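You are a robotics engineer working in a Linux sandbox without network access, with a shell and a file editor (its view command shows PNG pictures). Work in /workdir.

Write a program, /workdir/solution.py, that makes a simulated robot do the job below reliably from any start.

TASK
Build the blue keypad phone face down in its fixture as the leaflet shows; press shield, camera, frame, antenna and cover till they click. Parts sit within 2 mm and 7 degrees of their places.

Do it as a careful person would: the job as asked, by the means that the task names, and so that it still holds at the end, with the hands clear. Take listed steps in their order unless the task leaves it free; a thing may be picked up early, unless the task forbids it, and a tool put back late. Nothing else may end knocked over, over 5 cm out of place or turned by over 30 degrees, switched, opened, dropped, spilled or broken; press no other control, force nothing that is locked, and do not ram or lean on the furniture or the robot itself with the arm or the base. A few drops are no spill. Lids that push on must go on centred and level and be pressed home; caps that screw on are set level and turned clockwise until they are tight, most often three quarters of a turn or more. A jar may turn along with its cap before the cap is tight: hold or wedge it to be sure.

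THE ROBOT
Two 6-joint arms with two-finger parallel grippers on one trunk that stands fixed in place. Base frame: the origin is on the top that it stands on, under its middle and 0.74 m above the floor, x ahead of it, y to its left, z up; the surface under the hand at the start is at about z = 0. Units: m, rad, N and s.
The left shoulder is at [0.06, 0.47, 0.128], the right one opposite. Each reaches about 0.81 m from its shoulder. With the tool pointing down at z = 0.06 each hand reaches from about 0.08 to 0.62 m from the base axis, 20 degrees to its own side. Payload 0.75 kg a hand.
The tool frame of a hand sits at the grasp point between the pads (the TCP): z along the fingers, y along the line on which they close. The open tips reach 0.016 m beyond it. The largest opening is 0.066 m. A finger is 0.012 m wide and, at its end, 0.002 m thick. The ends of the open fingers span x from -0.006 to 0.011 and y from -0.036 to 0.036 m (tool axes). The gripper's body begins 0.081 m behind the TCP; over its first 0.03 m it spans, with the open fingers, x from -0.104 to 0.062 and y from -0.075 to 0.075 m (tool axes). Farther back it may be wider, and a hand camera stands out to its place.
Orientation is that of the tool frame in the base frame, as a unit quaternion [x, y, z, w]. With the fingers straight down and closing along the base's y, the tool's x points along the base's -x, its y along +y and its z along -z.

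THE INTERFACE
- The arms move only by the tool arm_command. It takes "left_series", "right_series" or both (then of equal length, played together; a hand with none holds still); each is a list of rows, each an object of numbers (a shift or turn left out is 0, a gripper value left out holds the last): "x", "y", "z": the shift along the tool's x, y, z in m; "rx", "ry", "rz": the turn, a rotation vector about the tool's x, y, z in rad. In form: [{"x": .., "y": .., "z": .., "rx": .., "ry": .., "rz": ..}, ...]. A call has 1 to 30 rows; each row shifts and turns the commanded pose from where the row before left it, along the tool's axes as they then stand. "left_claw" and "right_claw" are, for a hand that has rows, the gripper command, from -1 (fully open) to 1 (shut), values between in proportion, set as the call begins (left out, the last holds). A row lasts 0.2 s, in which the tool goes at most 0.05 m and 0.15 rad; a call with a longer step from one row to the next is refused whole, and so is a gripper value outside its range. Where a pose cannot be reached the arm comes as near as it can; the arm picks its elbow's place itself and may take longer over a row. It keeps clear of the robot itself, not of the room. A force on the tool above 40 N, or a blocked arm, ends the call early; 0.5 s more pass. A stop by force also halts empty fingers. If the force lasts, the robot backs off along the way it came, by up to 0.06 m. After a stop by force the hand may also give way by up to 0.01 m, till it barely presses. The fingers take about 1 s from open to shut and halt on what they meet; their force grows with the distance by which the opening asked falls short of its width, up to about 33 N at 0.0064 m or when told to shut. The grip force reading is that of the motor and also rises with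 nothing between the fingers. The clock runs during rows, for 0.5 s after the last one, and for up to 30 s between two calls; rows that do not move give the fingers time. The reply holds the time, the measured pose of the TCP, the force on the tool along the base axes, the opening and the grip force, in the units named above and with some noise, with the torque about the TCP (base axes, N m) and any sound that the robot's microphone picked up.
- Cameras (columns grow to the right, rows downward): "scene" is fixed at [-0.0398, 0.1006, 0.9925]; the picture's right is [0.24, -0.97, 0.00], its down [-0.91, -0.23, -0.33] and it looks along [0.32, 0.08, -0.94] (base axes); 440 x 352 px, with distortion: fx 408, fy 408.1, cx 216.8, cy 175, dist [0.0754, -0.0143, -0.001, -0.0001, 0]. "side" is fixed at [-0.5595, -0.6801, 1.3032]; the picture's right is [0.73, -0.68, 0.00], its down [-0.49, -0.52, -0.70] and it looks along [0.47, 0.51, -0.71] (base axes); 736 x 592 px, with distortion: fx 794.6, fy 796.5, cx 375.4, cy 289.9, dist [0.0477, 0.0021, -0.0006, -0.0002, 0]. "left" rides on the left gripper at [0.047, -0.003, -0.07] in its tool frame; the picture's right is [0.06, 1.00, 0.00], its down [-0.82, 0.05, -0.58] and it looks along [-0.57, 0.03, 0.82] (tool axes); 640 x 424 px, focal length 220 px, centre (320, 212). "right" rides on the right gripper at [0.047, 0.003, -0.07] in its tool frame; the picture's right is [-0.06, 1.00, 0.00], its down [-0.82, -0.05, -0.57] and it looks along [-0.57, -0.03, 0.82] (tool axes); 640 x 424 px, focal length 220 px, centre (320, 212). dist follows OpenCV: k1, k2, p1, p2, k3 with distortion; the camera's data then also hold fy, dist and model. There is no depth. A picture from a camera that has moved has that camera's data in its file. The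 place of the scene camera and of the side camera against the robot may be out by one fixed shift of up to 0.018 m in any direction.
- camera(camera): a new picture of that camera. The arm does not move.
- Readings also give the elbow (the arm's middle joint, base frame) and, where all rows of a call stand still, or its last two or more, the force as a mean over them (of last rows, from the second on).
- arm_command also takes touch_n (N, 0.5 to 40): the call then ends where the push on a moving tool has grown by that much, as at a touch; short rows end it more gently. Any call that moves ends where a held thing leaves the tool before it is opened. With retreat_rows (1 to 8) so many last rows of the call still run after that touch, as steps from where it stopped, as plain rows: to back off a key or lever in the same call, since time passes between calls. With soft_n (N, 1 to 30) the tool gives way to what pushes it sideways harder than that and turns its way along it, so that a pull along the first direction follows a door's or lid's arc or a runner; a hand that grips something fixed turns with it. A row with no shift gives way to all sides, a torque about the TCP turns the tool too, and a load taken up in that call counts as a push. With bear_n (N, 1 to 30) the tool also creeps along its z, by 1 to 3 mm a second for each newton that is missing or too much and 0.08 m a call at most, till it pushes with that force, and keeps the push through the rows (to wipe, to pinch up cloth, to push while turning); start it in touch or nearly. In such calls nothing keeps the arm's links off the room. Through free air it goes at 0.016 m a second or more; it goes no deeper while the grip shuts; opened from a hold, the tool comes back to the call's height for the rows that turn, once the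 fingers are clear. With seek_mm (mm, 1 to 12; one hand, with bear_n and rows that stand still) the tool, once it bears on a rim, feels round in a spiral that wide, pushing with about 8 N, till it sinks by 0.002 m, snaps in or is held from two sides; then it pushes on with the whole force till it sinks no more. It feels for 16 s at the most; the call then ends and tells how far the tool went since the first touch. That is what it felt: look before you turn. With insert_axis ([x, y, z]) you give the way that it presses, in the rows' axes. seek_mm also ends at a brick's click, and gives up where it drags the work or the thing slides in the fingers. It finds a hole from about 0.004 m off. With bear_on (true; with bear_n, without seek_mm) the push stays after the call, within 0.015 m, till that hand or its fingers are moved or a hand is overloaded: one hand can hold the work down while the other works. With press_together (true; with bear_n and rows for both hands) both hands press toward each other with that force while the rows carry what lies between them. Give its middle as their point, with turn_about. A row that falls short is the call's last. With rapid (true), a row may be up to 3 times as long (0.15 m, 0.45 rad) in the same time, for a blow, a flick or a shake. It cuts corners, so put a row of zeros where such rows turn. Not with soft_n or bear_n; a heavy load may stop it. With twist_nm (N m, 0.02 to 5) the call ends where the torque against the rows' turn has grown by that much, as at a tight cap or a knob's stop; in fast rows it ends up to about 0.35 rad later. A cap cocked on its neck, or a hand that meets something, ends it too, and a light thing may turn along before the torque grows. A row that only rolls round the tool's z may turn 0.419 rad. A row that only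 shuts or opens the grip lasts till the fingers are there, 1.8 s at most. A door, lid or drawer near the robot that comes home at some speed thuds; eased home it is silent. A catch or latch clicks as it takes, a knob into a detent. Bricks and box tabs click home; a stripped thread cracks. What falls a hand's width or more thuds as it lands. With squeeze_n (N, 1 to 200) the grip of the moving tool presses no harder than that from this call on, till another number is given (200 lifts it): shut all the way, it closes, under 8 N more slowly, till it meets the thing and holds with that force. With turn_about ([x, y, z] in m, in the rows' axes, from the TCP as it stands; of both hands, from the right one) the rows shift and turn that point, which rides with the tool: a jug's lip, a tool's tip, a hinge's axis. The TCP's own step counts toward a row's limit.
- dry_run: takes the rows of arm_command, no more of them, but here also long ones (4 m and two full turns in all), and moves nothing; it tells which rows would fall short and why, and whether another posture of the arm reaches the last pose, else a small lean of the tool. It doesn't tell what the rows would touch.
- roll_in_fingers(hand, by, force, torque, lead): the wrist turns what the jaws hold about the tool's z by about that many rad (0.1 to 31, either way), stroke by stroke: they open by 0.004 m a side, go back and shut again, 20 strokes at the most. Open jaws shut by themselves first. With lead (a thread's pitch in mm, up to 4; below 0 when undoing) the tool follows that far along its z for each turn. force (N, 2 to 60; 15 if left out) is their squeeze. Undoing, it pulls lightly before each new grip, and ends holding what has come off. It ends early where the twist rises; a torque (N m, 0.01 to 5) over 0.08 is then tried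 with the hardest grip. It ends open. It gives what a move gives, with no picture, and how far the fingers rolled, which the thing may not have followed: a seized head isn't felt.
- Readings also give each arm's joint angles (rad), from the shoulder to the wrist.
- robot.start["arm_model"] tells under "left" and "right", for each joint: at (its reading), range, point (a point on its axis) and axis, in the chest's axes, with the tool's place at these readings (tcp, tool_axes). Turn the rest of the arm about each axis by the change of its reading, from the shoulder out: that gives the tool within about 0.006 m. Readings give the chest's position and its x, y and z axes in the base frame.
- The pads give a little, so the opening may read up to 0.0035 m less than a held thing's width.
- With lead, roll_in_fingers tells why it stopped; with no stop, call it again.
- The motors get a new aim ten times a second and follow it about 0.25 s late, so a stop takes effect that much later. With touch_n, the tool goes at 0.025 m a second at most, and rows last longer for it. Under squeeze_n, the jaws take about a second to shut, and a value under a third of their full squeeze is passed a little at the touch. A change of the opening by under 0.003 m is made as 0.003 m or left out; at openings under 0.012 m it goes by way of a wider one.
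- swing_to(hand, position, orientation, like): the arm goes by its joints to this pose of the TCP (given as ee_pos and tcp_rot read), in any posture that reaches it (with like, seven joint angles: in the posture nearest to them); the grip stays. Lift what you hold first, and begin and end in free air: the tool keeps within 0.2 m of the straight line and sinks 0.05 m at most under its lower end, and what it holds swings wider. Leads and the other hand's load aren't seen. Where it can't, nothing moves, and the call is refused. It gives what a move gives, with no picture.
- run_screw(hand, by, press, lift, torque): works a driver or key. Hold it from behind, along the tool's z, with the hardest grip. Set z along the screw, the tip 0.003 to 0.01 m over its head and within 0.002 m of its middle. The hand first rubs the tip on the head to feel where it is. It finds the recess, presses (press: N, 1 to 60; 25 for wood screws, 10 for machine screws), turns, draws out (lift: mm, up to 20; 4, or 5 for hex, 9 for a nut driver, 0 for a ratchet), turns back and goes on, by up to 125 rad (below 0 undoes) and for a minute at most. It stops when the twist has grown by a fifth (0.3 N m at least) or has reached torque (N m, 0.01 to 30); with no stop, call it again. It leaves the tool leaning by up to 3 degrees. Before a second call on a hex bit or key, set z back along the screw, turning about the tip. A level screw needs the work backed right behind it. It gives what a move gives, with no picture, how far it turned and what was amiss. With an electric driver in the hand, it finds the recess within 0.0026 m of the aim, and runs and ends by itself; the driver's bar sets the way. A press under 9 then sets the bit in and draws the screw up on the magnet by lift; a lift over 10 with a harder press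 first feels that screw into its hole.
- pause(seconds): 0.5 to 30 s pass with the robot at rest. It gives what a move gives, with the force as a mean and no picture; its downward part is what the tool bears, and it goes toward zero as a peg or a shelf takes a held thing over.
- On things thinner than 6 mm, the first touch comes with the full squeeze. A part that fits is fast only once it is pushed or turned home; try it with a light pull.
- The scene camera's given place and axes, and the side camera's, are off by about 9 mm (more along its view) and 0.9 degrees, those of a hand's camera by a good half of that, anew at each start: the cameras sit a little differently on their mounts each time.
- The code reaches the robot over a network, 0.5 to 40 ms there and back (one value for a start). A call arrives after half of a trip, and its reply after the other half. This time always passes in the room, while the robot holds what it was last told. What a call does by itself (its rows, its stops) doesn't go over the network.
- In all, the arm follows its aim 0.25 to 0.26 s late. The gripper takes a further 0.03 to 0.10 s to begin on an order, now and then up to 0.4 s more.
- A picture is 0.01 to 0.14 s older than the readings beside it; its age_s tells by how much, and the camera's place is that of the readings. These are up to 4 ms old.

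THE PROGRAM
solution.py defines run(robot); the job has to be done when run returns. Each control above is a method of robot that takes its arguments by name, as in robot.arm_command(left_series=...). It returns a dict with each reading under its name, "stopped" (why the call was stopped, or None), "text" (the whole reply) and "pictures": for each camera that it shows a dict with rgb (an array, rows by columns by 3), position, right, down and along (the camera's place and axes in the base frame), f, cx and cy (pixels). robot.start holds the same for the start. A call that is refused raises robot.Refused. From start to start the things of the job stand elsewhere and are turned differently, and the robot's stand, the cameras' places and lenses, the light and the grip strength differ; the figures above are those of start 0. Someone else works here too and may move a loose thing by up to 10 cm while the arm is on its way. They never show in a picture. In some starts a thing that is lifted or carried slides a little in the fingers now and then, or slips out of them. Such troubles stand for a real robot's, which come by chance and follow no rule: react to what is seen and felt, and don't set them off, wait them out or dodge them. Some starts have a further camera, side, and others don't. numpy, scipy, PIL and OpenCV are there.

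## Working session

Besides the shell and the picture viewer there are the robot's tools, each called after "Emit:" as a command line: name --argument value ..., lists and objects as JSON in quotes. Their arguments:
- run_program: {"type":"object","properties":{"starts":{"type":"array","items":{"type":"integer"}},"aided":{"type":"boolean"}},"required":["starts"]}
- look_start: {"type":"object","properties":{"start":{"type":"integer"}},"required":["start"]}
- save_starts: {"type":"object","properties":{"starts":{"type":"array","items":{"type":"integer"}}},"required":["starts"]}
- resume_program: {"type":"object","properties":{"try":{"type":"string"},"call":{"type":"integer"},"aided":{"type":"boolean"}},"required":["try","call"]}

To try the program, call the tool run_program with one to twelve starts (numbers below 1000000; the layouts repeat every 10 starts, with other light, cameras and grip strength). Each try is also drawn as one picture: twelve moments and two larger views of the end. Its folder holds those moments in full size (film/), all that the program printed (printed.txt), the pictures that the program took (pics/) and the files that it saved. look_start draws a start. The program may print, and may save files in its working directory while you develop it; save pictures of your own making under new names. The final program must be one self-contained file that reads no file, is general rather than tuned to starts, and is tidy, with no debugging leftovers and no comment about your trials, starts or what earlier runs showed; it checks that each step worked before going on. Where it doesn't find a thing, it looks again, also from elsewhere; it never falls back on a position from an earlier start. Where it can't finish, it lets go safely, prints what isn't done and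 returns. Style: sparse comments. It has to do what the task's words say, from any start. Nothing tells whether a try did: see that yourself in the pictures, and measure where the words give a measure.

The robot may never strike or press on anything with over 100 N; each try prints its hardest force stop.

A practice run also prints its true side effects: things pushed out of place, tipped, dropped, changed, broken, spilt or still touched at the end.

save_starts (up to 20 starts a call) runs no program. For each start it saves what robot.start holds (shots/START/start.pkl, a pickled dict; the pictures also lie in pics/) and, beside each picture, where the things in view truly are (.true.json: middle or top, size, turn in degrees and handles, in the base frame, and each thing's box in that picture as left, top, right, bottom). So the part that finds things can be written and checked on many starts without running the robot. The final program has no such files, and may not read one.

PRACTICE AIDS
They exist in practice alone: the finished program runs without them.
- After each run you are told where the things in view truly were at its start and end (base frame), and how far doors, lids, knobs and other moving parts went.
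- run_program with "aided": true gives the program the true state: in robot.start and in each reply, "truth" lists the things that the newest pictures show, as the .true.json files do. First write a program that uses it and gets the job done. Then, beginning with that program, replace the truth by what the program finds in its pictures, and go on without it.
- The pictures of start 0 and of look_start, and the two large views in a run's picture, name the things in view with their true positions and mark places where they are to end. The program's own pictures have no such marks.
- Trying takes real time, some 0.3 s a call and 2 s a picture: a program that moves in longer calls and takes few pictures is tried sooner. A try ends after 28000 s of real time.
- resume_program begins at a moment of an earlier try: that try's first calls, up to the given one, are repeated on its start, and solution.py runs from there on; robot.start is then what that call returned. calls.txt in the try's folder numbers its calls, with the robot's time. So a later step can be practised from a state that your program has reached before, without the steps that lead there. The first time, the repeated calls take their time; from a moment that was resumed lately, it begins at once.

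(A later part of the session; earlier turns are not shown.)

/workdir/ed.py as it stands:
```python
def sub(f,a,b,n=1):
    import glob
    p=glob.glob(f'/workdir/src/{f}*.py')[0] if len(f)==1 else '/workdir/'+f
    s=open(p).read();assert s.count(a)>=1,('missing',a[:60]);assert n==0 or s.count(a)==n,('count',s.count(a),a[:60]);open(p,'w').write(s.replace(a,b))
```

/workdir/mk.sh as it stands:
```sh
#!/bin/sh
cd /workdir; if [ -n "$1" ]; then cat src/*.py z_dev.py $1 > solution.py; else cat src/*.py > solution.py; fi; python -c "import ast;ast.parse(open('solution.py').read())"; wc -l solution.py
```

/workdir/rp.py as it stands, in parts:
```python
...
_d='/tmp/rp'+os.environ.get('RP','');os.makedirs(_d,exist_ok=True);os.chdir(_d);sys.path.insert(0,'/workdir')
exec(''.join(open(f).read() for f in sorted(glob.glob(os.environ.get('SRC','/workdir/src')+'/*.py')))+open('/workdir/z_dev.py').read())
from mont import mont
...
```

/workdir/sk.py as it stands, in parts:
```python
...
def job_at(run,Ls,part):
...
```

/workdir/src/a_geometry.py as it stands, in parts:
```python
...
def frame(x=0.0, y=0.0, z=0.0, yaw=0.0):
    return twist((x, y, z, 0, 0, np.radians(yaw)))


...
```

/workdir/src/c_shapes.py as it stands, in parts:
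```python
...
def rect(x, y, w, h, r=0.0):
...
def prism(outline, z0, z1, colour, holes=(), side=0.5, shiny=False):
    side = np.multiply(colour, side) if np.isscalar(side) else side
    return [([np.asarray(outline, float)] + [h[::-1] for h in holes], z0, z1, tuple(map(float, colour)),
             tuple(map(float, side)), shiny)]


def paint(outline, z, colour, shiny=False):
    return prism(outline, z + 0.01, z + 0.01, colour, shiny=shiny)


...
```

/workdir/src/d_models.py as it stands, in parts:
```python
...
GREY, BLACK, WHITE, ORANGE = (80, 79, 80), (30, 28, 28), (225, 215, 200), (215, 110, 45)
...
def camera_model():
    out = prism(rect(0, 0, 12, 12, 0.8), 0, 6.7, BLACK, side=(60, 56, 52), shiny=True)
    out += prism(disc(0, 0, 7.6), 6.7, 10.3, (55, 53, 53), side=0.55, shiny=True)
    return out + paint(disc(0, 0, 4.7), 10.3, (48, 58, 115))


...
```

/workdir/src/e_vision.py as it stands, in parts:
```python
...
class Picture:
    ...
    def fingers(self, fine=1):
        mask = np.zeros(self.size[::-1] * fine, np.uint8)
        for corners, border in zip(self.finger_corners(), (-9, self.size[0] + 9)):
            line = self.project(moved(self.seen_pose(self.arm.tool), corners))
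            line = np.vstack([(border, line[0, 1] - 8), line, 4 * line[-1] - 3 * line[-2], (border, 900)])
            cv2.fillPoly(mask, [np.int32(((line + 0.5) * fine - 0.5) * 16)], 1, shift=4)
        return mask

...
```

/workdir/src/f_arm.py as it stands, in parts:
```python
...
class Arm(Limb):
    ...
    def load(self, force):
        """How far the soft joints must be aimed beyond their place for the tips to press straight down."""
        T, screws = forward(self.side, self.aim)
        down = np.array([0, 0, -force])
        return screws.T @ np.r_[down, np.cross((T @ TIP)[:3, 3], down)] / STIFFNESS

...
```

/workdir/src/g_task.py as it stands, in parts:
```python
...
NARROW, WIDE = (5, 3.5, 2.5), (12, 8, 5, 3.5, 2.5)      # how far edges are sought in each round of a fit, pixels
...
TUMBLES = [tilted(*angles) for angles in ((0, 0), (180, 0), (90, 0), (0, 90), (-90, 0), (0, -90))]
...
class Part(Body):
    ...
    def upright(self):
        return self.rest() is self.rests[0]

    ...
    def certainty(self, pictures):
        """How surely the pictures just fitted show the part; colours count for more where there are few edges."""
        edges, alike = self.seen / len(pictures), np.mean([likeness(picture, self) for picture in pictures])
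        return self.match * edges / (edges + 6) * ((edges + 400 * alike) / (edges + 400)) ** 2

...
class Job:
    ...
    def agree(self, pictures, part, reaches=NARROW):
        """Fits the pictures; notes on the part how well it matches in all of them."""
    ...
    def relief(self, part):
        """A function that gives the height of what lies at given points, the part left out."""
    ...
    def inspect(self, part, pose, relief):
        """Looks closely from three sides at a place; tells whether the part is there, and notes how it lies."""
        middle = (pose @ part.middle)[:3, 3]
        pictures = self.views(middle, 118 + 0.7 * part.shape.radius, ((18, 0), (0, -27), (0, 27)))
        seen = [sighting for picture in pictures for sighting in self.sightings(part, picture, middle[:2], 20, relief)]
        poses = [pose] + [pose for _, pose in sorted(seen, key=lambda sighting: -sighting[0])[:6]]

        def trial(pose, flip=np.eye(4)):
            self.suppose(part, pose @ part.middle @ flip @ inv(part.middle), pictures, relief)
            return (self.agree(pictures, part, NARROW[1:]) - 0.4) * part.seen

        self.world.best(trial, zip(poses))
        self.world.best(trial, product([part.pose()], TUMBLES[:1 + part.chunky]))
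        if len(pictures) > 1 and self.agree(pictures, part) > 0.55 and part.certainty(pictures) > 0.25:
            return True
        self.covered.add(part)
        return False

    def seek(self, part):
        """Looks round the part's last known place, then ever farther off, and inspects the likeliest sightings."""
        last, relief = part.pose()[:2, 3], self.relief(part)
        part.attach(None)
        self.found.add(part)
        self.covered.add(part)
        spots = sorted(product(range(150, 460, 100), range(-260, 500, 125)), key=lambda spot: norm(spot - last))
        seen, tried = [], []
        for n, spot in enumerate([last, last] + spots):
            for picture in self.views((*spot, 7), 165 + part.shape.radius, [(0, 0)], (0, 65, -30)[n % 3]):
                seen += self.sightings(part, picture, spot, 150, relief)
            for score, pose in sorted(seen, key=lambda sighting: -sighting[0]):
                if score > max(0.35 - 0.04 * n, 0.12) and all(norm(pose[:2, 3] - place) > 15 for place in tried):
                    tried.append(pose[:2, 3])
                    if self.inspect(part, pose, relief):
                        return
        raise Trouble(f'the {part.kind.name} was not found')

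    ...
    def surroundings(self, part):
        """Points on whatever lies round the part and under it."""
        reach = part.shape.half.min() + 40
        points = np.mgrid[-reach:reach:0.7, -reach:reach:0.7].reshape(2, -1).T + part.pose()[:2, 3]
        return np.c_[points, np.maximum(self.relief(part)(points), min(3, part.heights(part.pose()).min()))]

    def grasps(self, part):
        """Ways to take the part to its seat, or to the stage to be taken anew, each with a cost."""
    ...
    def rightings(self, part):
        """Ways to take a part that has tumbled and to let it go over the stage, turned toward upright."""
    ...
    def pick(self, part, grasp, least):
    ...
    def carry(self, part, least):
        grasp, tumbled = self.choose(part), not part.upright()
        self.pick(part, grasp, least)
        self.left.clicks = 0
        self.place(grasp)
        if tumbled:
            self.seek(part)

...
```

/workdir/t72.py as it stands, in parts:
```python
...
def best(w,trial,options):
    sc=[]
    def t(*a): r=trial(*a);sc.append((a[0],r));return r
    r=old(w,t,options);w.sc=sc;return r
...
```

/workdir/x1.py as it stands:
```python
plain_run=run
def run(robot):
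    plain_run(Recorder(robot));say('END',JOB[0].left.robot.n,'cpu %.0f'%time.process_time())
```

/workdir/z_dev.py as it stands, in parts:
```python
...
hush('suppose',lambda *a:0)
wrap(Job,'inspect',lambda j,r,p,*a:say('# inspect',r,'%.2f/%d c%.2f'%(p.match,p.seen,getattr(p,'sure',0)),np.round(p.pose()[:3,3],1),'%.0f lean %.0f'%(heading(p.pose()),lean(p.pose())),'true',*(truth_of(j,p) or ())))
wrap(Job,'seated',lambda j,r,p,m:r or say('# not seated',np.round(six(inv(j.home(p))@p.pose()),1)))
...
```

View /workdir/v/a.png

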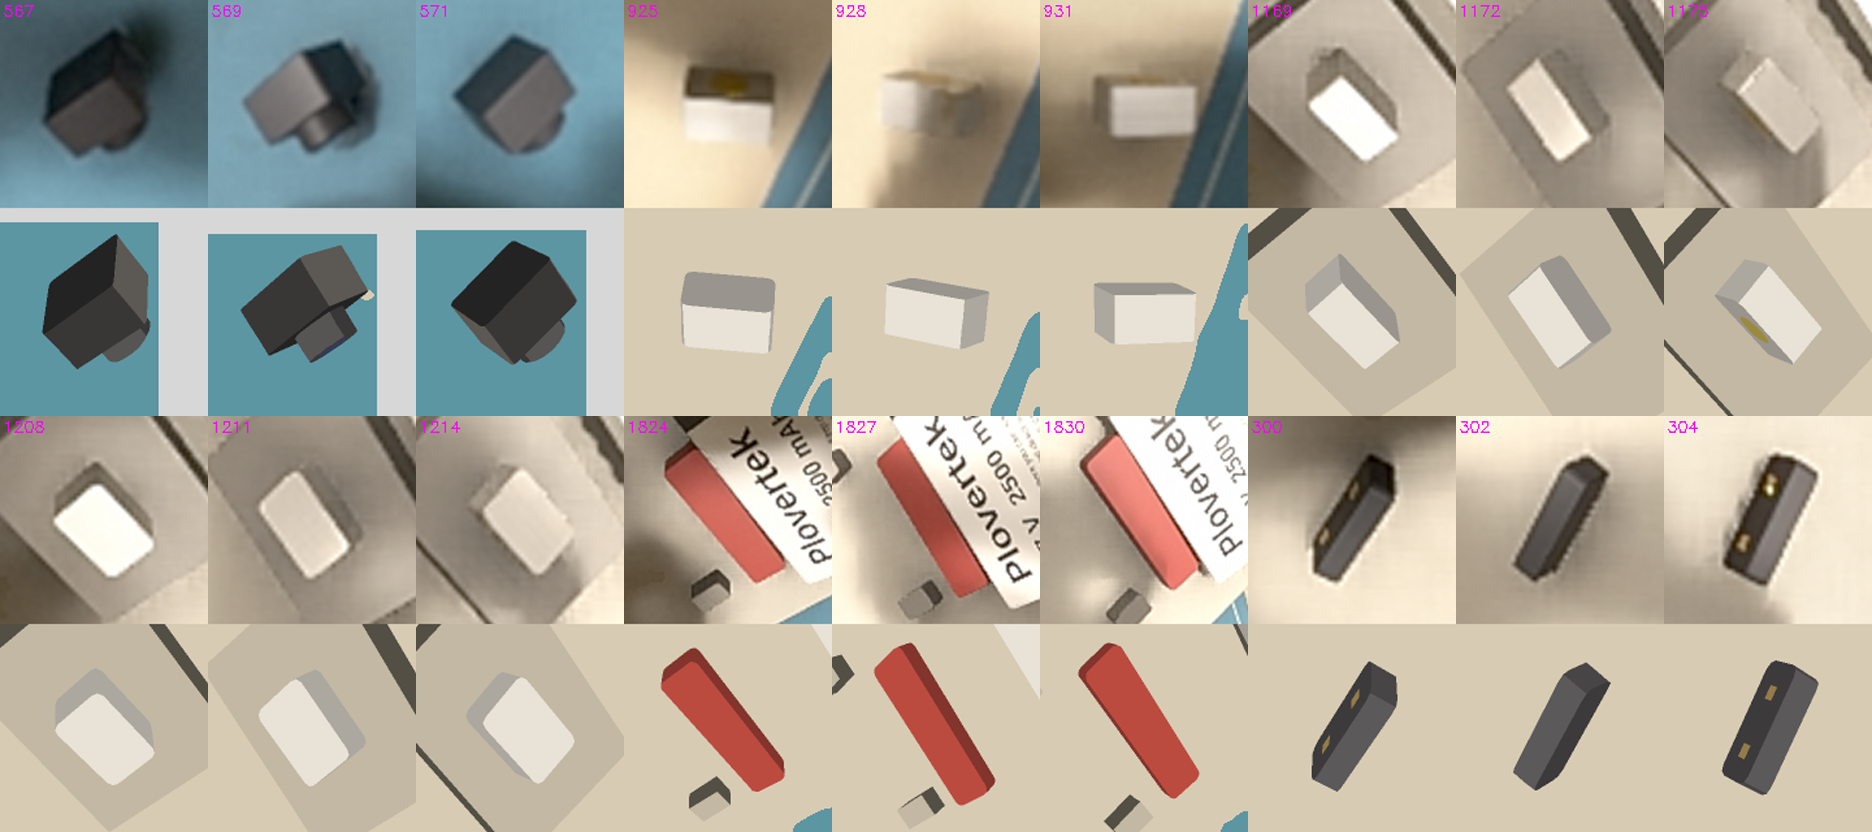

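```bash
cd /workdir; python - <<'E'
from ed import sub
sub('d','''    out = prism(rect(0, 0, 12, 12, 0.8), 0, 6.7, BLACK, side=(60, 56, 52), shiny=True)
''','''    out = prism(rect(0, 0, 12, 12, 0.8), 0, 6.7, (100, 93, 88), side=0.55, shiny=True) + paint(rect(0, 0, 12, 12, 0.8), 6.7, BLACK, True)
''')
sub('g','''        """Looks closely from three sides at a place; tells whether the part is there, and notes how it lies."""''',
'''        """Looks closely from three sides at a place; notes how the part lies there, and tells how sure that is."""''')
sub('g','''            return (self.agree(pictures, part, NARROW[1:]) - 0.4) * part.seen

        self.world.best(trial, zip(poses))
        self.world.best(trial, product([part.pose()], TUMBLES[:1 + part.chunky]))
        if len(pictures) > 1 and self.agree(pictures, part) > 0.55 and part.certainty(pictures) > 0.25:
            return True
        self.covered.add(part)
        return False
''','''            return (self.agree(pictures, part, NARROW[1:]) - 0.4) * part.seen * part.certainty(pictures)

        if len(pictures) < 2:
            return 0
        self.world.best(trial, zip(poses))
        self.world.best(trial, product([part.pose()], TUMBLES[:1 + part.chunky]))
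        return (self.agree(pictures, part) > 0.5) * part.certainty(pictures)
''')
sub('g','''            for score, pose in sorted(seen, key=lambda sighting: -sighting[0]):
                if score > max(0.35 - 0.04 * n, 0.12) and all(norm(pose[:2, 3] - place) > 15 for place in tried):
                    tried.append(pose[:2, 3])
                    if self.inspect(part, pose, relief):
                        return
''','''            worth, enough = max(0.35 - 0.04 * n, 0.12), max(0.33 - 0.02 * n, 0.2)
            for score, pose in sorted(seen, key=lambda sighting: -sighting[0]):
                if score > worth and all(norm(pose[:2, 3] - place) > 15 or sure > enough for place, sure in tried):
                    tried.append((pose[:2, 3], self.inspect(part, pose, relief)))
                    if tried[-1][1] > enough:
                        return
                    self.covered.add(part)
''')
sub('z_dev.py',"say('# inspect',r,","say('# inspect','%.2f'%r,")
E
cat > t82.py <<'E'
from t74 import *
C=pickle.load(open('/workdir/insp.pkl','rb'))
say=lambda *a:0
for k,c in list(enumerate(C))[int(sys.argv[1])::2]:
    if c['part']=='front shell' and not c['near']: continue
    job,pics=job_at(c['run'],c['Ls'],c['part']);p=job.parts[c['part']];rel=job.relief(p)
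    job.views=lambda *a:pics
    m=re.search(r'\[(.*?)\]',c['line']);T=frame(*np.array(m[1].split(),float))
    t=time.time();r=job.inspect(p,T,rel)
    print('%3d'%k,'NEAR' if c['near'] else '    ',c['part'],'%.2f  %.2f/%d'%(r,p.match,p.seen),(p.pose()@p.middle)[:3,3],p.pose()[:3,2],c['tilt'] if c['near'] else '','%.0fs'%(time.time()-t),flush=True)
E
export OMP_NUM_THREADS=1 OPENBLAS_NUM_THREADS=1; (RP=a NOLOG=1 python -W ignore t82.py 0 > /tmp/o0 2>&1 &  RP=b NOLOG=1 python -W ignore t82.py 1 > /tmp/o1 2>&1; wait); cat /tmp/o0 /tmp/o1 | grep -v "^# " | sort -n | awk '/NEAR/ || $0 ~ / 0\.(1[5-9]|[2-9][0-9])  /'
```

```text
  9 NEAR front shell 0.60  0.69/1733 [299.88 206.15  16.05] [ 0.02 -0.05  1.  ] 3.0 8s
 10 NEAR display 0.54  0.59/636 [192.39  -8.75   6.27] [-0.04  0.23  0.97] 13.0 8s
 11 NEAR key sheet 0.70  0.86/1076 [ 168.29 -101.97   11.61] [ 0.04 -0.16  0.99] 9.0 12s
 12 NEAR microphone 0.43  0.58/140 [286.69  61.81   1.35] [0. 0. 1.] 0.0 11s
 13 NEAR earpiece 0.49  0.90/147 [310.27 -44.68   9.16] [ 0.56 -0.83 -0.01] 90.0 14s
 14 NEAR earpiece 0.57  0.91/126 [156.15 -63.92  19.87] [0.   0.02 1.  ] 0.0 15s
 15 NEAR main board 0.63  0.84/1161 [302.25 411.61  14.39] [-0.  0.  1.] 0.0 12s
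 16 NEAR shield 0.41  0.60/390 [ 241.41 -127.94   13.7 ] [-0.08  0.01  1.  ] 0.0 10s
 19 NEAR camera 0.27  0.79/174 [373.28  76.68   4.83] [ 0.87 -0.5   0.02] 90.0 6s
 22      camera 0.19  0.56/83 [610.71 192.21   5.45] [-0.02  0.02 -1.  ]  5s
 24      camera 0.31  0.54/122 [157.23 -37.75  12.91] [ 0.01 -0.16 -0.99]  7s
 29      camera 0.00  0.21/85 [278.97 -30.6   20.56] [-0.41  0.17  0.9 ]  13s
 38      camera 0.00  0.27/176 [249.79 400.19  30.81] [-0.18  0.18  0.97]  14s
 41      camera 0.00  0.31/168 [ 362.99 -166.43   13.1 ] [-0.22  0.97  0.14]  11s
 42      camera 0.00  0.43/101 [ 366.28 -127.12   16.32] [-0.26  0.91  0.33]  12s
 46 NEAR inner frame 0.63  0.75/2010 [387.17 417.89  10.73] [ 0. -0.  1.] 0.0 11s
 47 NEAR torch 0.44  0.72/122 [163.98 175.79   3.3 ] [-0.32  0.95 -0.02] 90.0 12s
 48 NEAR torch 0.43  0.65/130 [160.93 -66.79  27.05] [-0.    0.22 -0.98] 169.0 13s
 49 NEAR torch 0.53  0.76/126 [161.19 -66.85  26.69] [ 0.04  0.17 -0.98] 169.0 13s
 50 NEAR torch 0.51  0.75/132 [161.08 -66.78  26.52] [ 0.02  0.2  -0.98] 169.0 13s
 51 NEAR torch 0.52  0.76/128 [161.15 -66.66  26.26] [ 0.02  0.2  -0.98] 169.0 13s
 52 NEAR torch 0.52  0.77/130 [161.2  -66.7   26.21] [ 0.03  0.2  -0.98] 169.0 14s
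 53 NEAR torch 0.51  0.74/128 [161.12 -66.46  26.09] [ 0.03  0.23 -0.97] 169.0 14s
 54 NEAR torch 0.50  0.72/130 [161.22 -66.54  26.15] [ 0.04  0.22 -0.97] 169.0 14s
 55 NEAR torch 0.50  0.73/124 [161.26 -66.45  25.7 ] [ 0.02  0.21 -0.98] 169.0 14s
 56 NEAR torch 0.54  0.79/126 [156.19 -68.79  15.5 ] [0.96 0.29 0.05] 90.0 14s
 57 NEAR torch 0.61  0.85/129 [156.29 -65.76  14.63] [ 0.01  0.01 -1.  ] 180.0 14s
 58 NEAR torch 0.65  0.84/129 [156.41 -65.85  14.74] [ 0.01 -0.   -1.  ] 180.0 14s
 59 NEAR torch 0.60  0.86/134 [157.07 -70.05  14.69] [ 0.02  0.01 -1.  ] 180.0 15s
 60 NEAR torch 0.59  0.83/138 [156.99 -70.19  14.66] [-0.01  0.   -1.  ] 180.0 16s
 61      torch 0.22  0.56/176 [ 80.91 -76.46  -0.81] [-0.   -0.02 -1.  ]  17s
 62      torch 0.00  0.47/128 [138.14 -92.36  11.28] [ 0.18  0.26 -0.95]  16s
 63 NEAR torch 0.56  0.85/134 [157.34 -69.14  14.7 ] [ 0.02  0.01 -1.  ] 180.0 15s
 66      torch 0.23  0.59/162 [ 79.58 -75.15  -0.55] [ 0.   -0.01 -1.  ]  14s
 68      torch 0.00  0.44/140 [130.83 -96.59  10.75] [-0.37  0.84  0.4 ]  15s
 69      torch 0.00  0.29/88 [ 198.3  -169.83    9.66] [-0.96  0.26  0.01]  12s
 70      torch 0.25  0.54/58 [ 363.38 -124.1     6.78] [-0.09  0.97 -0.22]  12s
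 74      torch 0.23  0.52/72 [385.37 -98.2   15.55] [-0.16 -0.14 -0.98]  11s
 75      torch 0.16  0.52/53 [640.77 117.75   4.92] [-0.    0.01 -1.  ]  5s
 81      torch 0.21  0.62/66 [604.21 213.97  -0.02] [ 0.  0. -1.]  9s
 82      torch 0.17  0.54/53 [623.52 183.04   2.18] [-0.  0. -1.]  8s
 85      torch 0.20  0.55/126 [328.55 528.89   3.17] [ 0.09  0.47 -0.88]  13s
 86      torch 0.00  0.22/138 [506.23 531.28   9.  ] [-0.14  0.34  0.93]  10s
 87 NEAR motor 0.54  0.75/182 [420.69  61.84   2.05] [-0.    0.01  1.  ] 0.0 4s
 88 NEAR ringer 0.64  0.87/325 [246.68  86.96   2.36] [-0.01 -0.01  1.  ] 0.0 9s
 89 NEAR battery 0.61  0.83/651 [366.54 -94.79  15.38] [0.   0.01 1.  ] 0.0 7s
 90 NEAR antenna 0.56  0.71/375 [269.99  18.53   4.45] [ 0.06  1.   -0.02] 90.0 8s
 91 NEAR antenna 0.00  0.47/341 [204.54 -54.85   8.24] [-0.07 -0.03 -1.  ] 180.0 13s
 92      antenna 0.33  0.52/271 [204.63 -57.05  12.75] [-0.   -0.01 -1.  ]  13s
 99 NEAR antenna 0.41  0.52/384 [204.72 -54.83   7.81] [-0.05 -0.03 -1.  ] 180.0 12s
104 NEAR back cover 0.54  0.67/822 [458.17 419.78  12.48] [ 0.09 -0.    1.  ] 0.0 7s
```

```bash
cd /workdir; python - <<'E'
from ed import sub
sub('g','max(0.33 - 0.02 * n, 0.2)','max(0.38 - 0.02 * n, 0.24)')
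sub('g','''                results.append((part.certainty([picture]) * (1 if part.upright() else 0.8), part.pose()))
''','''                if part.pose()[0, 3] < 540:
                    results.append((part.certainty([picture]) * (1 if part.upright() else 0.8), part.pose()))
''')
sub('g','''        self.kind, self.width, self.placed = kind, 0.0, False''','''        self.kind, self.width, self.placed, self.mishaps = kind, 0.0, False, 0''')
sub('g','''        """The cheapest grasp that an arm can reach with room for its fingers."""
        lying, around, options = part.lying(), self.surroundings(part), []
        for cost, grasp in self.grasps(part) if part.upright() else self.rightings(part):
            tips, up = lying @ grasp.pose, grasp.pose[:3, 2]
''','''        """The cheapest grasp that an arm can reach with room for its fingers; after repeated mishaps, others get a chance."""
        lying, around, options = part.lying(), self.surroundings(part), []
        chance = np.random.default_rng(part.mishaps)
        for cost, grasp in self.grasps(part) if part.upright() else self.rightings(part):
            tips, up = lying @ grasp.pose, grasp.pose[:3, 2]
            cost += chance.uniform(0, max(part.mishaps - 2, 0))
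''')
sub('g','''    def pick(self, part, grasp, least):
        arm = grasp.arm
''','''    def pick(self, part, grasp):
        arm, least = grasp.arm, 0.2 / 2 ** part.mishaps
''')
sub('g','def carry(self, part, least)','def carry(self, part)')
sub('g','self.pick(part, grasp, least)','self.pick(part, grasp)')
sub('g','self.carry(part, least)','self.carry(part)',2)
sub('g','part.placed, self.left.clicks, nudges, least = False, 0, 0, 0.2','part.placed, self.left.clicks, nudges = False, 0, 0')
sub('g','''                self.seek(part)
                least = 0.1
''','''                part.mishaps += 1
                self.seek(part)
''')
E
./mk.sh x1.py; cat sm.py fin.py
```

```text
1598 solution.py
import sys,re,glob
def vec(s): return [float(x) for x in s.split()]
def vs(l): return [vec(x) for x in re.findall(r'\[([^\]]*)\]',l)]
f=lambda v,n=3:' '.join('%.1f'%x for x in v[:n]).replace('-0.0','0').replace('0.0','0')
want=sys.argv[2] if len(sys.argv)>2 else ''
for d in sorted(glob.glob(f'/workdir/runs/{sys.argv[1]}*')):
    print('==',d.split('/')[-1],open(d+'/printed.txt').read().strip().splitlines()[-1:][0][:100] if open(d+'/printed.txt').read().strip() else '');steps=[];parts=[]
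    for l in open(d+'/dev.txt'):
        w=l.split()
        if w and w[0].isupper() and w[0].isalpha(): steps.append([l,[]])
        elif steps: steps[-1][1].append(l)
    for head,ls in steps:
        w=head.split();names=re.findall(r"'([^']*)'",head)
        if w[0]=='END': print(head.strip());continue
        part=names[-1]
        if w[0]=='INSTALL': parts.append([part[:6]+' '+w[1]]);continue
        looks=[]
        for a,b in zip(ls,ls[1:]):
            if a.startswith('  look') and 'tips->part' in b:
                m=re.search(re.escape(part[:6].strip())+r' +([\d.]+)/',a);looks.append((m.group(1) if m else '  -',vs(b)))
        tries='+'.join(l.split()[3]+('' if 'True' in l else '!') for l in ls if l.startswith('  settle'))
        o='%s%s %s m%s'%(w[0][:4],'r' if names[0]=='right' else '',tries,','.join(m[2:] for m,_ in looks))
        if looks and w[0]=='PICK': o+=' g['+f(looks[-1][1][0][:3:2])+']'
        if looks and w[0]=='PLACE':
            g0,g1=prev,looks[-1][1][0]
            if max(abs(a-b) for a,b in zip(g0[:3],g1[:3]))>.7 or max(abs(a-b) for a,b in zip(g0[3:5],g1[3:5]))>2: o+=' SLID['+f(g1,5)+']'
            for l in ls:
                if l.startswith('  release') and names[0]=='left': o+=' r['+f(vs(l)[0])+'] F%.0f'%vs(l)[1][2]
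        if looks and w[0]=='SEATED': o+=' ['+f(looks[-1][1][1],6)+']'+(' T['+f(looks[-1][1][3])+']' if len(looks[-1][1])>3 else '')
        if w[0]=='PRESS': o+=' '+' '.join(b.split()[2]+'N' for a,b in zip(ls,ls[1:]) if 'snap' in a)
        if w[0]=='SEEK': o='SEEK@'+w[1]+' '+' '.join(l.split()[2] for l in ls if l.startswith('  sight') and len(l.split())>3)
        if looks: prev=looks[-1][1][0]
        o+=''.join(' !!'+l[4:60].strip() for l in ls if l.startswith('  ! ') and not re.search('snap|stops so far[^,]*, the hardest at \d+ N.\]|every row|fall short|left the tool',l))
        o+=''.join(' ##'+re.sub(' +',' ',l[2:130].strip()) for l in ls if l.startswith('# '))
        parts[-1].append(o)
    for p in parts:
        s=' | '.join(p)
        if re.search(want,s): print(s)
"end state check from the last truth of each part, and events"
import sys,glob,pickle,numpy as np,re
GOAL={'front shell':(310,170,13),'display module':(310,140.5,12),'key sheet':(310,196.5,11),'earpiece':(310,111.5,12),'microphone':(310,230.3,12),'green main board':(310,170.5,16),'shield can':(310,154.5,17),'camera module':(310,121.5,21),'inner frame':(310,170,18),'torch lamp':(325.7,112.3,23),'vibration motor':(324,141.3,22.5),'ringer speaker':(297.3,141.3,23),'white battery':(310,187.3,23),'antenna block':(310,226.8,23),'back cover':(310,170,25)}
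for d in sorted(glob.glob(f'/workdir/runs/{sys.argv[1]}*')):
    T={}
    with open(d+'/calls.pkl','rb') as f:
        pickle.load(f)
        while True:
            try: c=pickle.load(f)
            except EOFError: break
            for t in c[2].get('truth') or []: T[t['name']]=t
    bad=[(n,T[n]['centre'],T[n]['yaw'],T[n]['tilt']) for n,g in GOAL.items() if n in T and (np.abs(np.array(T[n]['centre'])*1000-g).max()>1.3 or T[n]['tilt']>2 or abs(T[n]['yaw']+90)>4 and not n.startswith(('vib','ring')))]
    print(d.split('/')[-1],'OK' if not bad else bad,'|',' / '.join(open(d+'/printed.txt').read().strip().splitlines()))
```

Emit:
run_program --starts '[36,31,33,32]'

```text
start 36: the program ran to its end; ended at 1608 s after 1118 calls; force stops 0; side effects: none; picture: runs/030_start36/film.png
truly, at the start (base frame, m): front shell middle [0.219, 0.4, 0.018], turned -98.0 degrees; green main board middle [0.302, 0.385, 0.015], turned -102.0 degrees; display module middle [0.169, 0.027, 0.015], turned -108.0 degrees; key sheet middle [0.136, -0.058, 0.016], turned -114.0 degrees; earpiece middle [0.238, 0.016, 0.015], turned -111.0 degrees; microphone middle [0.221, -0.025, 0.015], turned -111.0 degrees; ringer speaker middle [0.292, -0.01, 0.016], turned -111.0 degrees; vibration motor middle [0.271, -0.062, 0.016], turned -111.0 degrees; torch lamp middle [0.253, -0.109, 0.016], turned -111.0 degrees; white battery middle [0.325, -0.117, 0.016], turned -108.0 degrees; shield can middle [0.203, -0.072, 0.015], turned -107.0 degrees; camera module middle [0.186, -0.117, 0.018], turned -111.0 degrees; inner frame middle [0.384, 0.37, 0.011], turned -99.0 degrees; antenna block middle [0.357, -0.036, 0.016], turned -114.0 degrees; back cover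 middle [0.467, 0.355, 0.011], turned -101.0 degrees; parts board middle [0.245, -0.058, 0.007], turned -111.0 degrees
truly, at the end (base frame, m): front shell middle [0.31, 0.17, 0.013], turned -90.0 degrees; green main board middle [0.31, 0.17, 0.016], turned -90.0 degrees; display module middle [0.31, 0.14, 0.012], turned -90.0 degrees; key sheet middle [0.31, 0.196, 0.011], turned -90.0 degrees; earpiece middle [0.202, 0.077, 0.004], turned 115.0 degrees; microphone middle [0.226, 0.232, 0.002], turned -152.0 degrees; ringer speaker middle [0.297, 0.141, 0.023], turned -90.0 degrees; vibration motor middle [0.323, 0.142, 0.023], turned -89.0 degrees; torch lamp middle [0.326, 0.112, 0.023], turned -90.0 degrees; shield can middle [0.31, 0.154, 0.017], turned -89.0 degrees; camera module middle [0.31, 0.121, 0.021], turned -90.0 degrees; inner frame middle [0.31, 0.17, 0.018], turned -90.0 degrees; antenna block middle [0.31, 0.227, 0.023], turned -90.0 degrees; back cover middle [0.31, 0.17, 0.025], turned -90.0 degrees; brown mailer left wall top middle [0.308, -0.387, 0.002], turned to 0.0 degrees (shut 90.0, open 0.0); brown mailer left front ear middle [0.222, -0.43, 0.002], turned to -0.0 degrees (shut 90.0, open 0.0)
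truly, parts that move: brown mailer left wall top turns from 90 (shut) to 0 (open) degrees: 0 at the start, 0 to 0 on the way, 0 at the end; brown mailer left front ear turns from 90 (shut) to 0 (open) degrees: -0 at the start, -0 to -0 on the way, -0 at the end
the fingers did not close on the front shell: looking for it
the earpiece is no longer under the fingers: looking for it
the fingers did not close on the earpiece: looking for it
the fingers did not close on the earpiece: looking for it
the fingers did not close on the earpiece: looking for it
the main board is not in its seat: looking for it
The phone is built.

start 31: the program ran to its end; ended at 1462 s after 760 calls; force stops 0; side effects: none; picture: runs/030_start31/film.png
truly, at the start (base frame, m): front shell middle [0.211, 0.334, 0.018], turned -67.0 degrees; green main board middle [0.289, 0.365, 0.015], turned -71.0 degrees; display module middle [0.226, -0.075, 0.015], turned -57.0 degrees; key sheet middle [0.272, -0.154, 0.016], turned -63.0 degrees; earpiece middle [0.278, -0.029, 0.015], turned -60.0 degrees; microphone middle [0.3, -0.067, 0.015], turned -60.0 degrees; ringer speaker middle [0.332, -0.002, 0.016], turned -60.0 degrees; vibration motor middle [0.36, -0.051, 0.016], turned -60.0 degrees; torch lamp middle [0.385, -0.094, 0.016], turned -60.0 degrees; white battery middle [0.437, -0.043, 0.016], turned -57.0 degrees; shield can middle [0.325, -0.11, 0.015], turned -56.0 degrees; camera module middle [0.349, -0.152, 0.018], turned -60.0 degrees; inner frame middle [0.367, 0.395, 0.011], turned -68.0 degrees; antenna block middle [0.393, 0.033, 0.016], turned -63.0 degrees; back cover middle [0.446, 0.425, 0.011], turned -70.0 degrees; parts board middle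 [0.34, -0.069, 0.007], turned -60.0 degrees
truly, at the end (base frame, m): front shell middle [0.31, 0.17, 0.013], turned -90.0 degrees; green main board middle [0.289, 0.365, 0.015], turned -71.0 degrees; display module middle [0.311, 0.14, 0.012], turned -90.0 degrees; key sheet middle [0.31, 0.196, 0.011], turned -89.0 degrees; earpiece middle [0.229, -0.079, 0.008], turned -38.0 degrees; ringer speaker middle [0.289, -0.02, 0.016], turned -55.0 degrees; vibration motor middle [0.32, -0.066, 0.016], turned -55.0 degrees; torch lamp middle [0.348, -0.106, 0.016], turned -55.0 degrees; white battery middle [0.395, -0.051, 0.016], turned -52.0 degrees; shield can middle [0.29, -0.128, 0.015], turned -51.0 degrees; camera module middle [0.317, -0.167, 0.018], turned -55.0 degrees; inner frame middle [0.367, 0.395, 0.011], turned -68.0 degrees; antenna block middle [0.346, 0.02, 0.016], turned -58.0 degrees; back cover middle [0.446, 0.425, 0.011], turned -70.0 degrees; brown mailer left front ear middle [0.222, -0.43, 0.002], turned to -0.0 degrees (shut 90.0, open 0.0); brown mailer left wall top middle [0.308, -0.387, 0.002], turned to 0.0 degrees (shut 90.0, open 0.0)
truly, parts that move: brown mailer left wall top turns from 90 (shut) to 0 (open) degrees: 0 at the start, 0 to 0 on the way, 0 at the end; brown mailer left front ear turns from 90 (shut) to 0 (open) degrees: -0 at the start, -0 to -0 on the way, -0 at the end
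the earpiece slipped out of the fingers: looking for it
the fingers did not close on the earpiece: looking for it
the fingers did not close on the earpiece: looking for it
the fingers did not close on the earpiece: looking for it
the earpiece slipped out of the fingers: looking for it
the fingers did not close on the earpiece: looking for it
the earpiece slipped out of the fingers: looking for it
Stopped: the earpiece could not be seated.
Not fitted: earpiece, main board, shield, camera, inner frame, torch, motor, ringer, battery, antenna, back cover.

start 33: the program ran to its end; ended at 932 s after 691 calls; force stops 0; side effects: none; picture: runs/030_start33/film.png
truly, at the start (base frame, m): front shell middle [0.22, 0.403, 0.018], turned -103.0 degrees; green main board middle [0.301, 0.381, 0.015], turned -107.0 degrees; display module middle [0.231, 0.047, 0.015], turned -113.0 degrees; key sheet middle [0.19, -0.036, 0.016], turned -119.0 degrees; earpiece middle [0.298, 0.03, 0.015], turned -116.0 degrees; microphone middle [0.279, -0.01, 0.015], turned -116.0 degrees; ringer speaker middle [0.35, 0.0, 0.016], turned -116.0 degrees; vibration motor middle [0.326, -0.051, 0.016], turned -116.0 degrees; torch lamp middle [0.304, -0.096, 0.016], turned -116.0 degrees; white battery middle [0.375, -0.11, 0.016], turned -113.0 degrees; shield can middle [0.257, -0.055, 0.015], turned -112.0 degrees; camera module middle [0.236, -0.098, 0.018], turned -116.0 degrees; inner frame middle [0.382, 0.359, 0.011], turned -104.0 degrees; antenna block middle [0.413, -0.031, 0.016], turned -119.0 degrees; back cover middle [0.463, 0.338, 0.011], turned -106.0 degrees; brown mailer left back ear middle [0.394, -0.43, 0.002], turned to 0.0 degrees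 (shut 90.0, open 0.0)
truly, at the end (base frame, m): front shell middle [0.31, 0.17, 0.013], turned -90.0 degrees; green main board middle [0.31, 0.17, 0.016], turned -90.0 degrees; display module middle [0.31, 0.14, 0.012], turned -90.0 degrees; key sheet middle [0.31, 0.196, 0.011], turned -90.0 degrees; earpiece middle [0.31, 0.111, 0.012], turned -90.0 degrees; microphone middle [0.31, 0.23, 0.012], turned -90.0 degrees; ringer speaker middle [0.297, 0.141, 0.023], turned -89.0 degrees; vibration motor middle [0.324, 0.141, 0.023], turned -91.0 degrees; torch lamp middle [0.326, 0.112, 0.023], turned -90.0 degrees; white battery middle [0.31, 0.187, 0.023], turned -90.0 degrees; shield can middle [0.31, 0.154, 0.017], turned -90.0 degrees; camera module middle [0.31, 0.121, 0.021], turned -90.0 degrees; inner frame middle [0.31, 0.17, 0.018], turned -90.0 degrees; antenna block middle [0.31, 0.227, 0.023], turned -90.0 degrees; back cover middle [0.31, 0.17, 0.025], turned -90.0 degrees; brown mailer left wall top middle [0.308, -0.387, 0.002], turned to 0.0 degrees (shut 90.0, open 0.0)
truly, parts that move: brown mailer left back ear turns from 90 (shut) to 0 (open) degrees: 0 at the start, 0 to 0 on the way, 0 at the end; brown mailer left wall top turns from 90 (shut) to 0 (open) degrees: 0 at the start, 0 to 0 on the way, 0 at the end
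The phone is built.

start 32: the program ran to its end; ended at 997 s after 728 calls; force stops 0; side effects: none; picture: runs/030_start32/film.png
truly, at the start (base frame, m): front shell middle [0.231, 0.444, 0.018], turned -89.0 degrees; green main board middle [0.315, 0.442, 0.015], turned -93.0 degrees; display module middle [0.159, -0.067, 0.015], turned -74.0 degrees; key sheet middle [0.18, -0.156, 0.016], turned -80.0 degrees; earpiece middle [0.222, -0.038, 0.015], turned -77.0 degrees; microphone middle [0.232, -0.081, 0.015], turned -77.0 degrees; ringer speaker middle [0.281, -0.028, 0.016], turned -77.0 degrees; vibration motor middle [0.294, -0.083, 0.016], turned -77.0 degrees; torch lamp middle [0.305, -0.131, 0.016], turned -77.0 degrees; white battery middle [0.369, -0.098, 0.016], turned -74.0 degrees; shield can middle [0.243, -0.129, 0.015], turned -73.0 degrees; camera module middle [0.254, -0.176, 0.018], turned -77.0 degrees; inner frame middle [0.399, 0.441, 0.011], turned -90.0 degrees; antenna block middle [0.349, -0.012, 0.016], turned -80.0 degrees; back cover middle [0.483, 0.439, 0.011], turned -92.0 degrees; parts board middle [0.27, -0.094, 0.007], turned -77.0 degrees
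truly, at the end (base frame, m): front shell middle [0.31, 0.17, 0.013], turned -90.0 degrees; green main board middle [0.31, 0.171, 0.016], turned -90.0 degrees; display module middle [0.31, 0.141, 0.012], turned -90.0 degrees; key sheet middle [0.31, 0.197, 0.011], turned -90.0 degrees; earpiece middle [0.31, 0.112, 0.012], turned -90.0 degrees; microphone middle [0.31, 0.231, 0.012], turned -90.0 degrees; ringer speaker middle [0.297, 0.141, 0.023], turned -91.0 degrees; vibration motor middle [0.324, 0.141, 0.022], turned -90.0 degrees; torch lamp middle [0.326, 0.113, 0.023], turned -90.0 degrees; white battery middle [0.31, 0.187, 0.023], turned -90.0 degrees; shield can middle [0.31, 0.155, 0.017], turned -90.0 degrees; camera module middle [0.31, 0.122, 0.021], turned -90.0 degrees; inner frame middle [0.31, 0.17, 0.018], turned -90.0 degrees; antenna block middle [0.31, 0.227, 0.023], turned -90.0 degrees; back cover middle [0.31, 0.17, 0.025], turned -90.0 degrees; brown mailer left wall top middle [0.308, -0.387, 0.002], turned to 0.0 degrees (shut 90.0, open 0.0)
truly, parts that move: brown mailer left wall top turns from 90 (shut) to 0 (open) degrees: 0 at the start, 0 to 0 on the way, 0 at the end; brown mailer left outer wall turns from 90 (shut) to 0 (open) degrees: -0 at the start, -0 to -0 on the way, -0 at the end; brown mailer left front ear turns from 90 (shut) to 0 (open) degrees: -0 at the start, -0 to -0 on the way, -0 at the end
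The phone is built.
```

```bash
cd /workdir; python -W ignore sm.py 030_start36 | cut -c1-2500 | head -24
```

```text
== 030_start36 The phone is built.
END 1118 cpu 265
front  42 | PICK 5 m61,60,62,60,62,62 g[-16.0 -21.2] ##the fingers did not close on the front shell | SEEK@75 0.56(216 0.45(216 0.32(219 0.57(216 ##inspect 0.50 0.62/1679 c0.50 [216.6 399.6 12.7] -98 lean 0 true | PICK 5 m61,59,62,61,59,59,55 g[-30.9 -2.8] | PLAC 4 m49,48,50,51,51 SLID[-31.6 0 1.1 0.6 -1.1] r[-0.2 0.4 2.6] F-1 | SEAT  m69,68 [0.2 0.4 0.2 -0.1 0 0]
displa 144 | PICK 4 m54,56,56,56,54,56 g[2.8 -0.6] | PLAC 3 m70,73,71,72 r[-0.4 0.3 0.6] F-2 | SEAT  m79,78 [-0.2 0.1 -0.2 -0.2 0 -0.2]
key sh 188 | PICK 5 m80,78,76,73,77,77,77 g[1.3 -2.6] | PLAC 5 m78,75,79,84,81,82 r[-1.1 0.4 2.3] F-2 | SEAT  m87,87 [-0.3 0.2 0 -0.3 0.1 -0.1]
microp 240 | PICK 4 m77,74,73,75,77,59 g[-0.5 -2.8] | PLAC 5 m69,65,50,60,62,64 r[-0.9 0.8 3.0] F4 | SEAT  m65,66 [-0.1 -0.2 0 0 0 0.1]
earpie 291 | PICK  m81,22 g[0.9 -1.6] ##the earpiece is no longer under the fingers | SEEK@298 0.37(226 0.35(226 0.33(223 0.48(227 ##inspect 0.53 0.82/149 c0.53 [226.9 19.3 10.3] 70 lean 29 true | PICK 5 m86,78,75,74,75,78 g[-1.8 -11.7] ##the fingers did not close on the earpiece | SEEK@336 0.32(225 0.40(226 0.37(226 0.26(222 0.40(226 ##inspect 0.51 0.85/151 c0.51 [226.5 19.8 10.6] 72 lean 27 true | PICK 5 m86,78,77,75,40,25 g[-1.6 -13.0] ##the fingers did not close on the earpiece | SEEK@380 0.37(225 0.48(226 0.37(224 0.62(226 0.38(225 0.34(224 0.50(226 0.47(225 0.35(224 0.57(226 ##inspect 0.32 0.83/138 c0.32 [225. 21.1 7.5] 70 lean 16 true ##inspect 0.36 0.84/134 c0.36 [225.1 21.4 7.2] 69 lean 15 true | PICK 5 m79,70,72,75,66,69 g[1.2 -9.5] ##the fingers did not close on the earpiece | SEEK@437 0.42(227 0.48(227 0.36(227 0.56(227 ##inspect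 0.41 0.92/137 c0.41 [227.1 26.7 6.9] -109 lean 1 true | PICK 3 m84,76,77,81,77 g[0.9 -3.2] | PLAC 2 m84,81,83 r[83.7 -141.3 3.8] F-1 | PICK 3 m72,76,73,76,70 g[3.7 -0.7] | PLAC 5 m77,58,56,59,59,61 r[-0.8 -0.3 4.3] F-1 | SEAT  m55,61 [0.4 -0.2 0 0 0 0.1]
displa 535 | SEAT  m78,76 [-0.1 0.1 -0.2 -0.2 0.1 -0.2]
key sh 539 | SEAT  m89,88 [-0.3 0.2 0 -0.3 0.1 -0.1]
microp 543 | SEAT  m65,66 [0.1 -0.3 0 0 0 0.1]
earpie 547 | SEAT  m57,62 [0.5 -0.2 0 0 0 -0.1]
main b 551 | PICK 5 m73,78,76,75,75,76,72 g[-3.6 0.5] | PLAC 5 m73,71,69,66,71,70 SLID[-3.8 0 3.9 3.4 -0.6] r[-0.5 5.7 5.3] F1 !!603 None ["left hand out of reach, approached as far as | SEAT  m23,15,22 [-1.4 0.1 1.9 3.7 0.1 0.2] ##the main board is not in its seat | SEEK@609 0.58(248 0.46(250 0.65(249 0.61(249 ##inspect 0.56 0.74/1010 c0.56 [249.2 176.6 5.8] -89 lean 13 true | PICK 5 m69,67,64,60,61,56,59 g[19.2 -1.5] | PLAC 5! m70,59,62,63,63,66 r[1.9 2.3 4.6] F9 | SEAT  m78,31,78 [0.6 3.2 3.9 -6.8 2.1 -0.1] ##not seated [ 0.6 3.2 3.9 -6.8 2.1 -0.1] | PICK 1 m76,75,73 g[17.1 -1.6] | PLAC 1 m69,65 r[0.4 -0.2 -0.1] F-1 | SEAT  m72,72 [0.3 -0.1 0.2 0.3 0.1 -0.1]
shield 699 | PICK 2 m71,71,72,67 g[-0.9 -1.0] | PLAC 1 m76,71 r[0.3 0.4 0] F1 | SEAT  m85,85 [-0.1 0.2 0.1 0 0 0.2] | PRES 1 m64 14N
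camera 735 | PICKr 1 m74,77,65 g[-0.3 -3.4] | PLACr 1 m66,64 | PICK 3 m61,60,59,64,52 g[0 -2.3] | PLAC 4 m40,34,32,37,38 r[0.8 0.6 0] F-2 | SEAT  m56,59 [0.1 0.2 0.1 0 0 -0.1] | PRES 1 m34 8N
main b 805 | SEAT  m66,65 [-0.2 0 0.2 0.3 0.1 0.1]
inner  810 | PICK 2 m63,63,66,63 g[0.6 -1.8] | PLAC 3 m64,63,63,63 r[0.4 0.2 -0.7] F-1 | SEAT  m77,77 [0.2 -0.2 -0.4 0.1 0 -0.1] | PRES 1 m64 20N
torch 854 | PICKr 1 m81,82,77 g[0 -1.7] | PLACr 1 m75,77 | PICK 3 m81,79,79,80,73 g[0.1 -2.6] | PLAC 3 m65,68,72,67 r[-0.2 0.3 -0.1] F-1 | SEAT  m86,85 [-0.1 0 0 0 0 -0.1]
motor 910 | PICK 2 m42,49,61,48 g[0 -2.1] | PLAC 2 m78,79,82 r[0.2 0.2 1.0] F-2 | SEAT  m87,88 [0 -0.1 0 0 0 0]
ringer 940 | PICK 1 m71,59,66 g[0.9 -2.2] | PLAC 1 m74,67 r[0.4 0.1 0.7] F-0 | SEAT  m83,84 [0 0.1 0 0 0 0]
batter 963 | PICKr 1 m83,83,84 g[-0.1 -2.0] | PLACr 1 m81,83 | PICK 2 m74,75,83,79 g[1.2 -2.4] | PLAC 1 m67,73 r[0.4 0.6 -0.1] F-2 | SEAT  m84,87 [0 0.4 -0.3 0 0.2 0]
antenn 1012 | PICKr 1 m73,66,63 g[0.2 -2.7] | PLACr 1 m67,54 | PICK 1 m73,68,63 g[0.8 -2.6] | PLAC 1 m63,58 r[0.7 -0.3 -0.1] F-2 | SEAT  m72,72 [0.2 -0.2 0.1 0 0 -0.1] | PRES 1 m56 14N
torch 1065 | SEAT  m82,84 [-0.1 0.1 0 0 0 0.2]
motor 1070 | SEAT  m83,87 [0 -0.2 0 0 0 0]
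ringer 1074 | SEAT  m85,85 [0 0 0 0 0 0]
```

```bash
cd /workdir; python -W ignore sm.py 030_start31 | cut -c1-3500 | head -24
```

```text
== 030_start31 Not fitted: earpiece, main board, shield, camera, inner frame, torch, motor, ringer, battery, antenn
END 760 cpu 504
front  35 | PICK 2 m63,57,56,59 g[0.5 -1.2] | PLAC 1 m55,49 r[-0.6 0 0.3] F-2 | SEAT  m72,74 [-0.3 0.1 0.2 -0.1 0 0]
displa 63 | PICK 2 m58,59,60,61 g[-0.1 -1.8] | PLAC 2 m72,68,69 r[0 0.8 0.5] F-1 | SEAT  m85,85 [0.1 0.2 0 -0.2 0.1 0]
key sh 94 | PICKr 2 m86,86,86,78 g[-0.3 -2.0] | PLACr 1 m76,74 | PICK 1 m84,74,74 g[0.5 -0.8] | PLAC 3 m84,86,87,86 r[0.1 0.3 4.8] F6 | SEAT  m90,90 [-0.1 0.1 0.1 -0.3 0.1 0.4]
microp 158 | PICKr 1 m71,56,50 g[-0.8 -1.4] | PLACr 1 m45,36 | PICK 1 m61,61,67 g[-2.0 -1.3] | PLAC 2 m62,71,70 SLID[-1.8 0.1 -2.4 -0.1 1.6] r[-0.3 0.7 1.8] F-0 | SEAT  m65,65 [-0.1 -0.1 0 0 0 0]
earpie 206 | PICK 2 m89,81,79,30 g[4.4 -2.1] | PLAC  m ##the earpiece slipped out of the fingers | SEEK@220 0.23(306 0.21(413 0.09(189 0.47(306 0.34(306 0.45(306 0.43(307 ##inspect 0.50 0.89/98 c0.50 [306.3 55.8 4.2] 110 lean 179 true | PICK 1 m68,77,69 g[-0.3 -0.2] | PLAC 1 m89,87 r[184.0 -85.2 8.7] F2 | SEEK@259 0.36(230 0.38(231 0.43(230 0.31(223 ##inspect 0.58 0.93/123 c0.58 [228. -67.9 17.7] 139 lean 91 true | PICKr 1 m92,92 g[-4.1 -9.0] ##the fingers did not close on the earpiece | SEEK@283 0.17(318 0.21(209 0.35(207 0.37(211 0.41(213 0.33(208 ##inspect 0.57 0.90/131 c0.57 [207.5 -83.2 16.9] 107 lean 91 true | PICKr 1 m92,93 g[-3.8 -8.4] ##the fingers did not close on the earpiece | SEEK@316 0.19(178 0.25(188 0.26(322 0.41(195 0.32(188 0.36(196 0.29(197 ##inspect 0.56 0.92/167 c0.56 [189.3 -98.3 16.4] -18 lean 89 true | PICKr 2 m92,92,91,88 g[1.7 -1.4] | PLACr 1 m91,90 | SEEK@360 0.36(225 0.24(224 0.32(235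 0.38(227 0.46(226 0.32(226 0.37(225 0.25(224 0.32(235 0.33(226 ##inspect 0.32 0.92/80 c0.32 [225.7 -69.3 9. ] 157 lean 158 true ##inspect 0.35 0.91/87 c0.35 [225.4 -69. 9.6] 156 lean 168 true | PICK 4 m88,79,84,83,76 g[-0.3 -7.8] ##the fingers did not close on the earpiece | SEEK@424 0.46(227 0.24(227 0.27(226 0.34(230 0.35(228 0.32(229 0.38(228 0.21(228 0.37(241 0.40(229 ##inspect 0.29 0.82/80 c0.29 [228.5 -73.5 9.7] 155 lean 153 true ##inspect 0.34 0.86/105 c0.34 [227.8 -73.7 10.1] 156 lean 163 true | PICKr 1 m87,75,51 g[-3.6 0.5] | PLACr 1 m90,90 | SEEK@476 0.23(235 0.35(220 0.32(220 0.37(220 0.42(221 ##inspect 0.49 0.91/79 c0.49 [220.6 -76.5 10. ] -160 lean 94 true | PICKr 1 m87,86,88 g[4.6 -4.6] | PLACr  m ##the earpiece slipped out of the fingers | SEEK@506 0.34(222 0.40(225 0.38(223 0.34(241 0.40(226 ##inspect 0.54 0.91/117 c0.54 [224.5 -64.1 10.4] -61 lean 88 true | PICKr 5 m88,82,85,80,82,80 g[-1.0 -8.6] ##the fingers did not close on the earpiece | SEEK@559 0.42(224 0.38(223 0.34(241 0.44(226 ##inspect 0.57 0.94/121 c0.57 [224.5 -64.6 10.9] -58 lean 89 true | PICKr 1 m88,86,73 g[-4.6 -4.7] | PLACr  m ##the earpiece slipped out of the fingers | SEEK@590 0.44(236 0.35(233 0.41(235 0.38(241 ##inspect 0.52 0.93/112 c0.52 [238. -76.4 11.2] 4 lean 90 true | PICKr 2 m81,78,76,73 g[1.8 0.7] | PLACr 1 m73,81 | SEEK@626 0.47(233 0.59(233 0.53(231 0.34(236 ##inspect 0.40 0.95/113 c0.40 [234.3 -76.4 11.4] 131 lean 179 true | PICKr 1 m90,90,86 g[-0.7 1.8] | PLACr 1 m89,88 SLID[-0.5 0 1.6 -0.1 -179.7] | SEEK@658 0.48(243 0.35(243 0.45(242 0.35(241 ##inspect 0.46 0.76/98 c0.46 [241.8 -87.1 11.4] 132 lean 159 true | PICKr 2 m88,89,90,85 g[-3.3 -0.8] | PLACr 2 m88,88,87 | SEEK@698 0.43(229 0.44(229 0.46(228 0.46(232 ##inspect 0.62 0.94/119 c0.62 [230. -67. 11.7] -169 lean 178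 true | PICKr 3 m86,80,51,51,74 g[-0.1 1.5] | PLACr 1 m88,83 | SEEK@745 0.52(233 0.43(232 0.43(233 0.40(235 ##inspect 0.54 0.94/100 c0.54 [233.4 -75.3 11.2] 143 lean 179 true
```

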